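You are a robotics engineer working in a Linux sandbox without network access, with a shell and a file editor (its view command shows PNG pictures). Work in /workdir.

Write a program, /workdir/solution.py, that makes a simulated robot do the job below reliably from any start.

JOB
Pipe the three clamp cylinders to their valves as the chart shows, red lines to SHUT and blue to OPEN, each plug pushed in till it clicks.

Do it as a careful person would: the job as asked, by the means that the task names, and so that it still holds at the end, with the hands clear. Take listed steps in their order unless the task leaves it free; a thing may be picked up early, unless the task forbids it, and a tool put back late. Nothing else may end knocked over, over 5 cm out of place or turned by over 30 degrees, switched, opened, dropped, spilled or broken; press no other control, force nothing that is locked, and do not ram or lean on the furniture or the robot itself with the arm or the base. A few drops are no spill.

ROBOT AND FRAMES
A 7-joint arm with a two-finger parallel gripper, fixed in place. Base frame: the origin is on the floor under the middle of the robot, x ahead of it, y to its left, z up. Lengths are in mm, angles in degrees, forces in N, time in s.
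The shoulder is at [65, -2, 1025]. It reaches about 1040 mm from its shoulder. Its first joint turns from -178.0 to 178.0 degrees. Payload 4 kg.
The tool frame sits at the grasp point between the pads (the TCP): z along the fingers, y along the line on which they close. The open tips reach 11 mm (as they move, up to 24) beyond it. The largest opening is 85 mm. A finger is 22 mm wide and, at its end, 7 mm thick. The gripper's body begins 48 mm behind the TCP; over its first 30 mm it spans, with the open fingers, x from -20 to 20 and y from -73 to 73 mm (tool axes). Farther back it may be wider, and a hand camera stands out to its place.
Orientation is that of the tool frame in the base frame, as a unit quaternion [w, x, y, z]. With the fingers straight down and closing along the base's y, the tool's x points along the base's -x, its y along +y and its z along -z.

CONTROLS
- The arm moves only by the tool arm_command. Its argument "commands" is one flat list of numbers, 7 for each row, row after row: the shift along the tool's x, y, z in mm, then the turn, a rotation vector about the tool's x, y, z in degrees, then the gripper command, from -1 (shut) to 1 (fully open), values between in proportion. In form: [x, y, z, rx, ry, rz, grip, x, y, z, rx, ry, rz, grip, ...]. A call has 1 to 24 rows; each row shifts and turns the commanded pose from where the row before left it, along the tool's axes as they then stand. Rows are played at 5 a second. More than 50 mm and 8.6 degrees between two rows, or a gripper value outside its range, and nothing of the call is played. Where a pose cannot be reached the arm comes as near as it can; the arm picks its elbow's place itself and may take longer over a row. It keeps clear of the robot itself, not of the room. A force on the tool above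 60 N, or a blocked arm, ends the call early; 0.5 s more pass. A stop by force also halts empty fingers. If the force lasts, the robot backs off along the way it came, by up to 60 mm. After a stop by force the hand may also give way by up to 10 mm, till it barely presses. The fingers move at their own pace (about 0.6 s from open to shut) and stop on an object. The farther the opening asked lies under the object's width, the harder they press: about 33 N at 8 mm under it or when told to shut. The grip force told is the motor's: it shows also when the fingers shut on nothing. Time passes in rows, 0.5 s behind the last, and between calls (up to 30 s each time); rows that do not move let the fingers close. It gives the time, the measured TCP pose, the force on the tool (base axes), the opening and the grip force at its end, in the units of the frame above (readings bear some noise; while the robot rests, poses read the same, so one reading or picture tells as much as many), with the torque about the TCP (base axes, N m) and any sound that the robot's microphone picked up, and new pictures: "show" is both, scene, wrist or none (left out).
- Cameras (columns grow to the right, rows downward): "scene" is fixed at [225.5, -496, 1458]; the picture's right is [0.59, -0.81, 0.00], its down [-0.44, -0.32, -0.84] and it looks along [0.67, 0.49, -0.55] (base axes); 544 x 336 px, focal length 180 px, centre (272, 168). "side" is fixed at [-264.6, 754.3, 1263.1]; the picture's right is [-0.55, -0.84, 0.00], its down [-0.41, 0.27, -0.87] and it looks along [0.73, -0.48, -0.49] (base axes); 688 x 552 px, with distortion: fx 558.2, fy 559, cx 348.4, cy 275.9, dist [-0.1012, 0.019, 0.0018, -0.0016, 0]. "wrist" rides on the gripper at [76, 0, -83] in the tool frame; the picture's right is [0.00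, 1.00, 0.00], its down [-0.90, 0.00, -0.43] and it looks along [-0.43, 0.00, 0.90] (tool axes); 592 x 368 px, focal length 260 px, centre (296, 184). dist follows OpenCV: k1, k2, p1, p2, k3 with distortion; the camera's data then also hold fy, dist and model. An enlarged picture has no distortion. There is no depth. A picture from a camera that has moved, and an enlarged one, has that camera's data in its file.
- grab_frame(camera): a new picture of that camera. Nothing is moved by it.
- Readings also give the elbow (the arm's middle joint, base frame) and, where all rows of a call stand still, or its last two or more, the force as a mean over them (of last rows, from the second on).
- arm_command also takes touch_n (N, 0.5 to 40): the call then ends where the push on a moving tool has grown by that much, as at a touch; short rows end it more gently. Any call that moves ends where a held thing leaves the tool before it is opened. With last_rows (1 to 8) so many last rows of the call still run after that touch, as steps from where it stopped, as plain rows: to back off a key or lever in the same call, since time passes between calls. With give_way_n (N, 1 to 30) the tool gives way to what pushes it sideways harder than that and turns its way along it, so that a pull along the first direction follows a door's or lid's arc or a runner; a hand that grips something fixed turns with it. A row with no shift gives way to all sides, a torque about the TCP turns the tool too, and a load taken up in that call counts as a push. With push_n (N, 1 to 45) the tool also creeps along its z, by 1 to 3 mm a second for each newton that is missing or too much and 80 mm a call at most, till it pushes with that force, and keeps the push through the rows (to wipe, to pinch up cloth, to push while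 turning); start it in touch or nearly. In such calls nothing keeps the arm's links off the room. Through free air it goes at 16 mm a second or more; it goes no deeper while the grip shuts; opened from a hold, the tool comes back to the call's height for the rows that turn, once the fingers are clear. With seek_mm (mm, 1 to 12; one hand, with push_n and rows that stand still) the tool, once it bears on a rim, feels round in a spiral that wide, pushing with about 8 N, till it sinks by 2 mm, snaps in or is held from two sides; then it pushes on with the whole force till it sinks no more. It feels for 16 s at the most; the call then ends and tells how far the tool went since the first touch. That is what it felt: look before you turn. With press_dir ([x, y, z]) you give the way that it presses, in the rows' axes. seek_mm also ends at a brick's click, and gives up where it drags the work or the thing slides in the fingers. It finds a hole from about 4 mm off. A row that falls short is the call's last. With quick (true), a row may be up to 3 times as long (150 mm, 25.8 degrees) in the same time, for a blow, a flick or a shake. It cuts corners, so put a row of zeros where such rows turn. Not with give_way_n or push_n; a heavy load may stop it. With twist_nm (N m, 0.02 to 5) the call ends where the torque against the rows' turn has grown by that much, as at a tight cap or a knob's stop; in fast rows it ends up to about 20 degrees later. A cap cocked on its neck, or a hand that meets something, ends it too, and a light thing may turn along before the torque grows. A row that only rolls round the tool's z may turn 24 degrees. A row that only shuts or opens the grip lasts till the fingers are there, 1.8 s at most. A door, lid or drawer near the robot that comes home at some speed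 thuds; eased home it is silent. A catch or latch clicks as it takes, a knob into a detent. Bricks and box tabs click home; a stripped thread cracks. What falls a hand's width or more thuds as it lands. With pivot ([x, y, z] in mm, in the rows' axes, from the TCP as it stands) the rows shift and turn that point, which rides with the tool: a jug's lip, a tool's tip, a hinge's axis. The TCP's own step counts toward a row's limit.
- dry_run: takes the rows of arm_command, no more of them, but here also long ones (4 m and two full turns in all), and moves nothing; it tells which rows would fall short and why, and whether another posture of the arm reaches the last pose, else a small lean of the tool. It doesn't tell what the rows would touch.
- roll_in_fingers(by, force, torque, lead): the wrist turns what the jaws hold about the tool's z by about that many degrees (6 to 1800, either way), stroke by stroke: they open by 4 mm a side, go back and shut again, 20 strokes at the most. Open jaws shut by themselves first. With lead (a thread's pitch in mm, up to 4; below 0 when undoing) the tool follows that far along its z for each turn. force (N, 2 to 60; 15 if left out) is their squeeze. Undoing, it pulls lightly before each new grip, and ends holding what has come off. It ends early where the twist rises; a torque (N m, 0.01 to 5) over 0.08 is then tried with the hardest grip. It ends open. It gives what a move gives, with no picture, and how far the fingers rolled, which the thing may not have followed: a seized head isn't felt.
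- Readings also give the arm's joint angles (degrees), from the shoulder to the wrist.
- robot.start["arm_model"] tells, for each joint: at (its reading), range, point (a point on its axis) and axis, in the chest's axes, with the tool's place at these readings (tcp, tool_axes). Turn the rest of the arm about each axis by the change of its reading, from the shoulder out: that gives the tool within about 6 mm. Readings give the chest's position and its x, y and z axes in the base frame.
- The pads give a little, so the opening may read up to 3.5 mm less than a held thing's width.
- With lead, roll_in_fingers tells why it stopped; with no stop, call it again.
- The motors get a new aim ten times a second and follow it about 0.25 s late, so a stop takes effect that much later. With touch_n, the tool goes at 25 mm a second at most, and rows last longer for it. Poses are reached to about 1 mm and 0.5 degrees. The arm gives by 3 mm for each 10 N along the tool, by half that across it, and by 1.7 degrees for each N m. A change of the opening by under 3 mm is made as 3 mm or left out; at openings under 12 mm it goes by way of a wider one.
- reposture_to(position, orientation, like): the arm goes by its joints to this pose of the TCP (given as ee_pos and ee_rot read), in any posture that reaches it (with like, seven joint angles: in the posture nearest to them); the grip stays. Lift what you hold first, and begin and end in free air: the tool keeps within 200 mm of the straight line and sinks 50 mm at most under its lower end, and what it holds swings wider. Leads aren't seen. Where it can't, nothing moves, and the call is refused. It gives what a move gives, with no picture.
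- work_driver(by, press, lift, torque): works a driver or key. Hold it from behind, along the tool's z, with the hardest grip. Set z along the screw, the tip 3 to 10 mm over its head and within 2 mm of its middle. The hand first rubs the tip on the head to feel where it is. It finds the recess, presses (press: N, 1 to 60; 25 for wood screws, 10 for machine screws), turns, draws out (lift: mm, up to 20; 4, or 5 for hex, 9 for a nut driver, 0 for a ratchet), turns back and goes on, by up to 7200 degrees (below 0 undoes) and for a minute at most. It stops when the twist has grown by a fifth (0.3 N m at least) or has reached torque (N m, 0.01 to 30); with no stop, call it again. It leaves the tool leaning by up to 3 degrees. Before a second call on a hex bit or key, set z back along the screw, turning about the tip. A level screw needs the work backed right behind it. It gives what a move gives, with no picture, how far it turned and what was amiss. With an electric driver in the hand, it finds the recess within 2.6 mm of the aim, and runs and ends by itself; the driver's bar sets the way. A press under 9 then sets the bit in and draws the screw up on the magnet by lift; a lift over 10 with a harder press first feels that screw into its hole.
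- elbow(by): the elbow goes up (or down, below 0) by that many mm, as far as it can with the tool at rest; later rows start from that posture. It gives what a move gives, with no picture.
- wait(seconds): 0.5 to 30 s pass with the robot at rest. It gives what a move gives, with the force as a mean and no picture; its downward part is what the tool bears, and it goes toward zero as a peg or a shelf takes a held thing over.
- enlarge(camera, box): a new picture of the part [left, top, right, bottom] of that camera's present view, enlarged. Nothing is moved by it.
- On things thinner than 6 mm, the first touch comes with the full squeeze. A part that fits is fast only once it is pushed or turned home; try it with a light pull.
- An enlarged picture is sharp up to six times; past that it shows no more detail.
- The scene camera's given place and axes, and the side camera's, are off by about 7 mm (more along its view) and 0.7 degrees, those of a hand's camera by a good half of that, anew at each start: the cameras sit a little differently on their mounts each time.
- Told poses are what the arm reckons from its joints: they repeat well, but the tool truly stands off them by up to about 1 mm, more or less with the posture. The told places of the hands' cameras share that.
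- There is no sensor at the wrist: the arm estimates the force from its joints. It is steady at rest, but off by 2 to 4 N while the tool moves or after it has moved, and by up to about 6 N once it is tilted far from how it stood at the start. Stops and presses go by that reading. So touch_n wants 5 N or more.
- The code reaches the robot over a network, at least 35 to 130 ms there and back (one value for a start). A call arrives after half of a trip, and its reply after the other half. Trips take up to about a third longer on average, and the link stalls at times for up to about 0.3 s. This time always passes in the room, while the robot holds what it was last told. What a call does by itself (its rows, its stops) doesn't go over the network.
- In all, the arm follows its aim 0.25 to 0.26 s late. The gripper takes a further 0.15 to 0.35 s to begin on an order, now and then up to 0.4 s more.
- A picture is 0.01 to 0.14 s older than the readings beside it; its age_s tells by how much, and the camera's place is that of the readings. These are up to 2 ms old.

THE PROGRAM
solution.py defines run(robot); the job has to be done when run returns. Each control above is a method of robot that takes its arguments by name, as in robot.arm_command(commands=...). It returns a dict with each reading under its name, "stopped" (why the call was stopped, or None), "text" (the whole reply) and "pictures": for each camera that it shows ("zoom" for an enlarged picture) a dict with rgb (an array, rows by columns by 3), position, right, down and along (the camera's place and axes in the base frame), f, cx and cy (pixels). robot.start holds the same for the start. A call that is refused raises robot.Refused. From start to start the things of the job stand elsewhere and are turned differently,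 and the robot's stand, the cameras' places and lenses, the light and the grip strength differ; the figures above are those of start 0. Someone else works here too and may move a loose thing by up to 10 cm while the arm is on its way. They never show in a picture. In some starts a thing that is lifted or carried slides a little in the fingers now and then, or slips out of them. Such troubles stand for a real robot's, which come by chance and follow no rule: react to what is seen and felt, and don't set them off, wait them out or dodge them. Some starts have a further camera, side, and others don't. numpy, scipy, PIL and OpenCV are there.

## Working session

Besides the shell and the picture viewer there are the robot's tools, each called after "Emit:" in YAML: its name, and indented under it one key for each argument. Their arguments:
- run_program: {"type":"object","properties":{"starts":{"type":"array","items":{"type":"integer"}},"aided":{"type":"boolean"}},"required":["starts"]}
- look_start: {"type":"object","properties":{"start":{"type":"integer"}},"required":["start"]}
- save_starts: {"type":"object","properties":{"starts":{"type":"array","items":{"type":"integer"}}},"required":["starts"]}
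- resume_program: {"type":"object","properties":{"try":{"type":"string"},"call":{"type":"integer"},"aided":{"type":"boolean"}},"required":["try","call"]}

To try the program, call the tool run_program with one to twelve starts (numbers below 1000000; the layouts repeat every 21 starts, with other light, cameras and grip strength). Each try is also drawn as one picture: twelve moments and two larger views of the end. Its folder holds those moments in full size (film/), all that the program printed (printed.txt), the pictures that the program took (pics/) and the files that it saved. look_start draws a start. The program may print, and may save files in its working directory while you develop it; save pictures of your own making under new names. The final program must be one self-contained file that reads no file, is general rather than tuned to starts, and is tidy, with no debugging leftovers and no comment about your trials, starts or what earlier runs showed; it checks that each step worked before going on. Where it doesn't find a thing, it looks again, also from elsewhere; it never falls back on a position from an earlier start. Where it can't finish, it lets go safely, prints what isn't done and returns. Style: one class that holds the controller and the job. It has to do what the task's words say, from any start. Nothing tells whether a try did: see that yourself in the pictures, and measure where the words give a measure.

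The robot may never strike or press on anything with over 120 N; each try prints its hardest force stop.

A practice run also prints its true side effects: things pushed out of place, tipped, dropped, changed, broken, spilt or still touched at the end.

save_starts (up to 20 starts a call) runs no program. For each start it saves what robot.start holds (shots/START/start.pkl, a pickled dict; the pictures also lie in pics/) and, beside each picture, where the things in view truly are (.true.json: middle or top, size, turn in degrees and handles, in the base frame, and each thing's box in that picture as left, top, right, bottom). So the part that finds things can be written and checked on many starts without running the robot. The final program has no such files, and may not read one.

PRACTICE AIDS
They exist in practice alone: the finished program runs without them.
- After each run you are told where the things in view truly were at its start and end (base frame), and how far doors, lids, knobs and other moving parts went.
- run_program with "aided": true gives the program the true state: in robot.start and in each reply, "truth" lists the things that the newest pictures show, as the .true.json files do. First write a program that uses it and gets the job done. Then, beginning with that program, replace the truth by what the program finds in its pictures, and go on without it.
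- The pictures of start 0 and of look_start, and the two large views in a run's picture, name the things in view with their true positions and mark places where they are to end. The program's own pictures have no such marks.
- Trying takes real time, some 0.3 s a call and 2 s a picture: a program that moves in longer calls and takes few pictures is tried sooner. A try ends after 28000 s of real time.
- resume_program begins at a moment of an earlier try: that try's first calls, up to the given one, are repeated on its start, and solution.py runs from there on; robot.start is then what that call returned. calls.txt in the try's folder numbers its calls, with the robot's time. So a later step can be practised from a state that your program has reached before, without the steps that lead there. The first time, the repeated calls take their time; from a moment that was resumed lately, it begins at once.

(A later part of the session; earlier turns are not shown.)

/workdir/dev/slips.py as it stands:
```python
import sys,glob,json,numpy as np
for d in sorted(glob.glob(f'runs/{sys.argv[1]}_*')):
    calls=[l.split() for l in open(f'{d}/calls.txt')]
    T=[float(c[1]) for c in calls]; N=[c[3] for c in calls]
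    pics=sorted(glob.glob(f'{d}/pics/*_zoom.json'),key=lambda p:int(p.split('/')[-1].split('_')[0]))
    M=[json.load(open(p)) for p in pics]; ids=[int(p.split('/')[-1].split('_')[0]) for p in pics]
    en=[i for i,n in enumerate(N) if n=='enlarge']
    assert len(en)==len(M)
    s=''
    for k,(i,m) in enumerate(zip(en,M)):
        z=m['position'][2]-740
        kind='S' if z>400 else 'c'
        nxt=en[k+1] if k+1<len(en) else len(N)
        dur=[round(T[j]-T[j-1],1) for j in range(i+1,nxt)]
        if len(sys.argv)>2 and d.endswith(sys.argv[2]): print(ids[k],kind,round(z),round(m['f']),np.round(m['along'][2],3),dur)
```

View /workdir/dev/v.png

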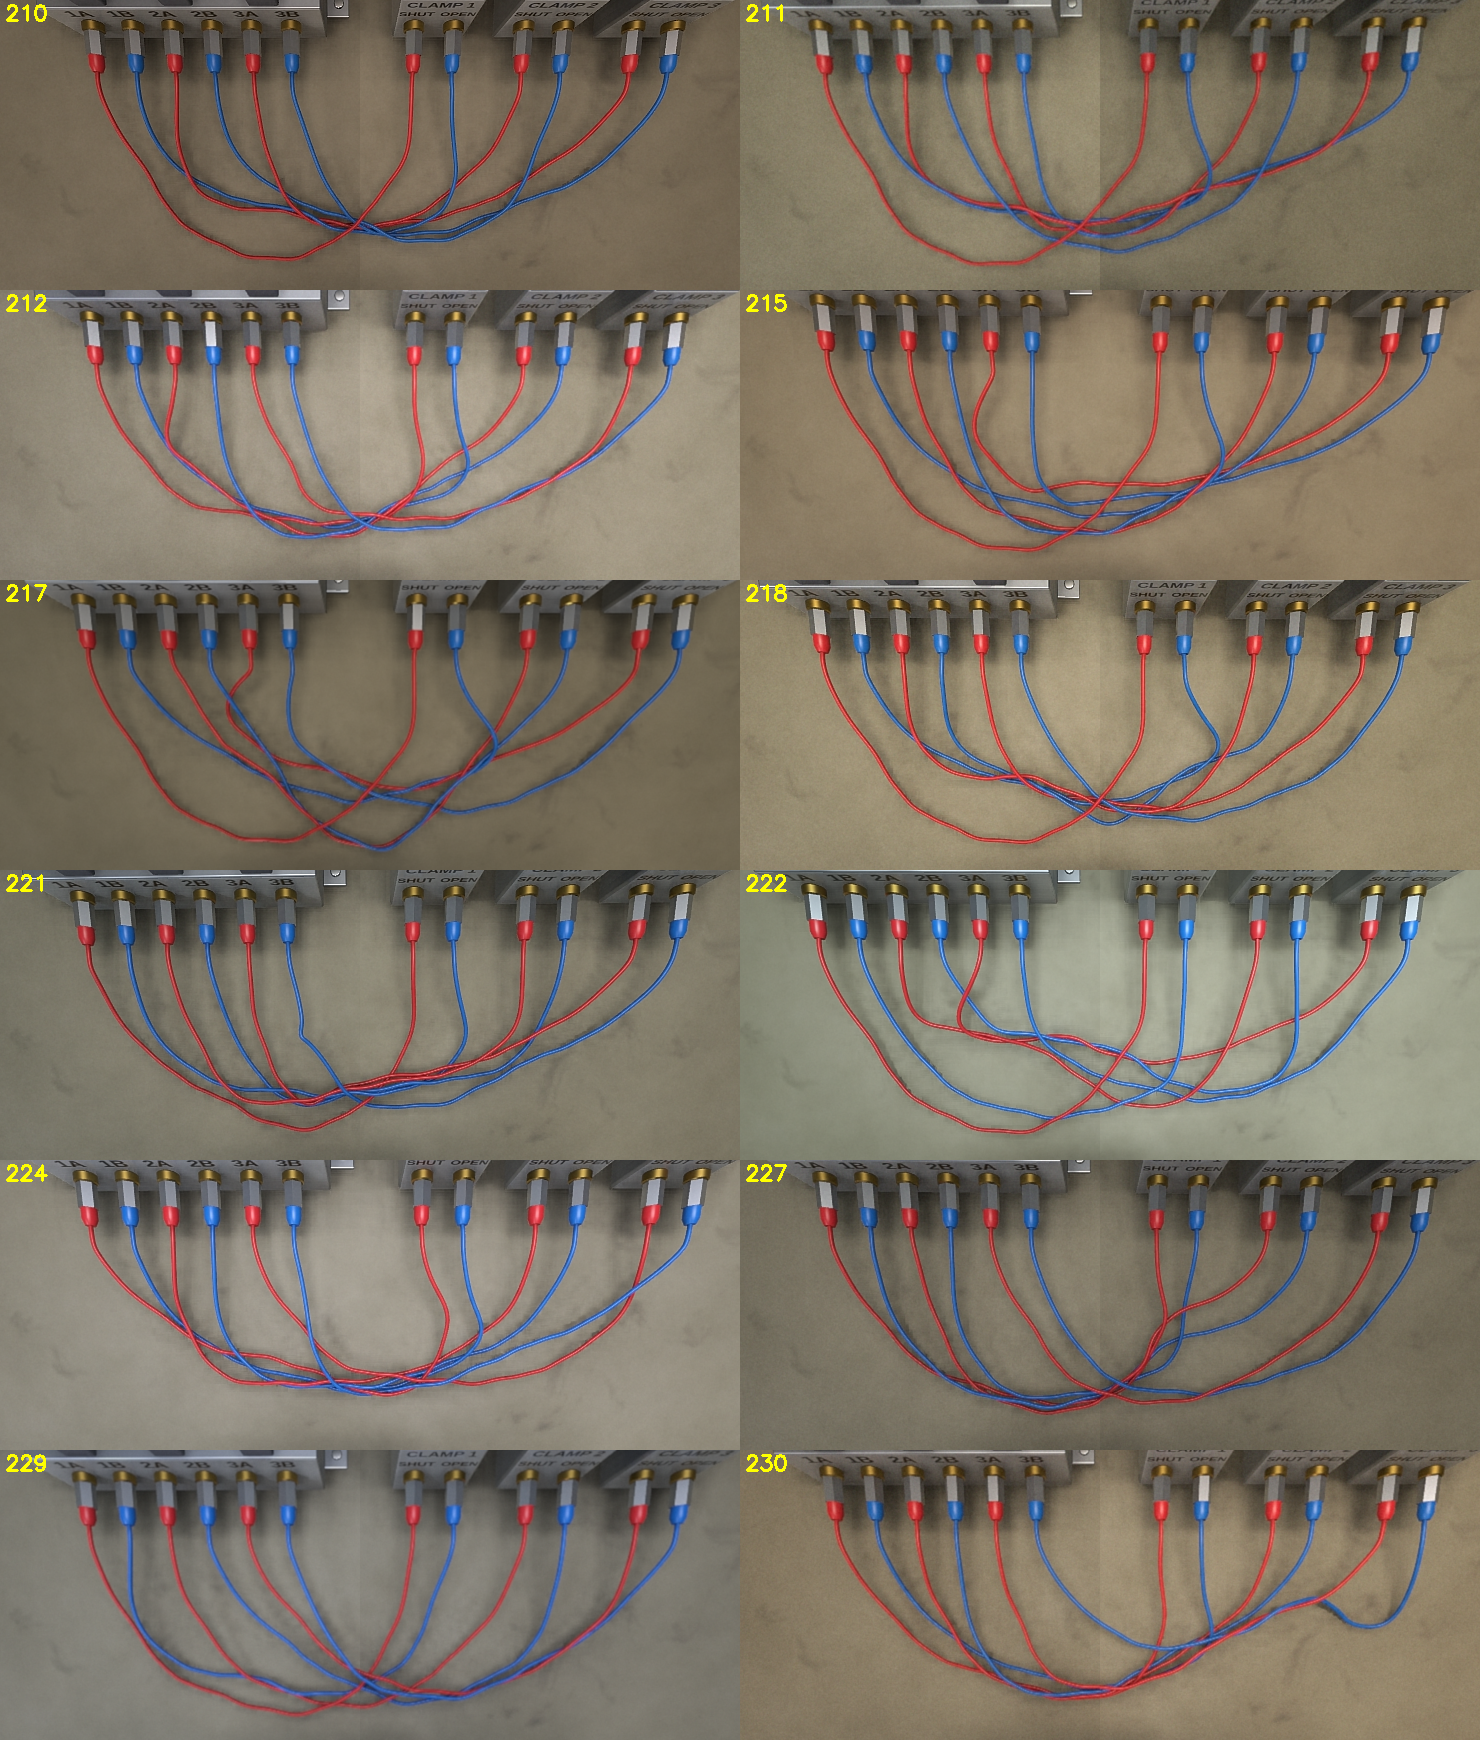

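```bash
cd /workdir && cat >> dev/slips.py <<'E'
    rows=[]
    for k,(i,m) in enumerate(zip(en,M)):
        nxt=en[k+1] if k+1<len(en) else len(N)
        rows.append((ids[k],m['position'][2]-740,m['f'],m['along'][2],[round(T[j]-T[j-1],1) for j in range(i+1,nxt)]))
    noses=[k for k,r in enumerate(rows) if r[1]<175 and r[3]<-0.97 and k>10 and r[2]>800]
    outs=[k for k,r in enumerate(rows) if 200<r[1]<220 and r[3]<-0.97 and k>10 and r[2]>800]
    print(d,'noses',len(noses),'outs',len(outs))
    for k,r in enumerate(rows):
        if k>11 and r[3]<-0.97 and 180<r[1]<260 and r[2]<800 and k+1 not in noses: print('   firm, no nose',r[0],r[4])
        if k in noses and k+1 not in outs: print('   nose, not seated',r[0],r[4])
        if k in outs and len(r[4])>4: print('   re-pushed',r[0],r[4])
E
python3 dev/slips.py 043; cmp solution.py runs/043_start217/solution.py && echo same
```

```text
runs/043_start210 noses 12 outs 24
   firm, no nose 265 [1.7, 3.2]
   firm, no nose 272 [1.6, 3.3]
runs/043_start211 noses 12 outs 24
   firm, no nose 61 [1.8, 0.9, 3.3, 0.9, 1.2, 0.9, 3.2, 1.6, 1.1, 1.4, 1.5, 3.1]
runs/043_start212 noses 12 outs 25
   firm, no nose 116 [1.6, 1.0, 1.0, 3.0, 1.0, 1.2, 1.0, 7.0, 1.6, 1.2, 1.4, 1.6, 3.2]
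   firm, no nose 222 [1.6, 1.0, 2.9, 1.0, 1.2, 1.3, 1.9, 1.6, 3.8]
   re-pushed 350 [1.2, 2.0, 1.2, 2.7, 1.2, 1.4]
runs/043_start215 noses 12 outs 24
   firm, no nose 41 [1.6, 0.9, 1.0, 1.0, 2.3, 1.0, 1.1, 1.0, 5.4, 1.6, 1.1, 1.4, 1.6, 3.1]
   firm, no nose 194 [1.6, 2.6]
runs/043_start217 noses 12 outs 24
runs/043_start218 noses 12 outs 24
runs/043_start221 noses 12 outs 24
runs/043_start222 noses 12 outs 24
   firm, no nose 62 [1.6, 0.9, 2.6, 0.9, 1.2, 0.9, 3.2, 1.6, 1.1, 1.4, 1.5, 3.8]
   firm, no nose 253 [1.5, 1.1, 2.7, 1.0, 1.1, 2.4, 2.0, 1.1, 3.1]
runs/043_start224 noses 12 outs 24
runs/043_start227 noses 12 outs 24
   firm, no nose 138 [1.6, 1.0, 0.9, 1.0, 2.8, 1.0, 1.1, 1.0, 9.0, 1.5, 1.2, 1.4, 1.5, 2.6]
   firm, no nose 400 [1.6, 1.0, 3.0, 1.0, 1.1, 1.7, 2.0, 1.6, 3.1]
runs/043_start229 noses 12 outs 24
   firm, no nose 83 [1.6, 1.0, 3.0, 1.0, 1.1, 1.0, 5.4, 1.6, 1.2, 1.4, 1.5, 3.2]
runs/043_start230 noses 12 outs 24
same
```

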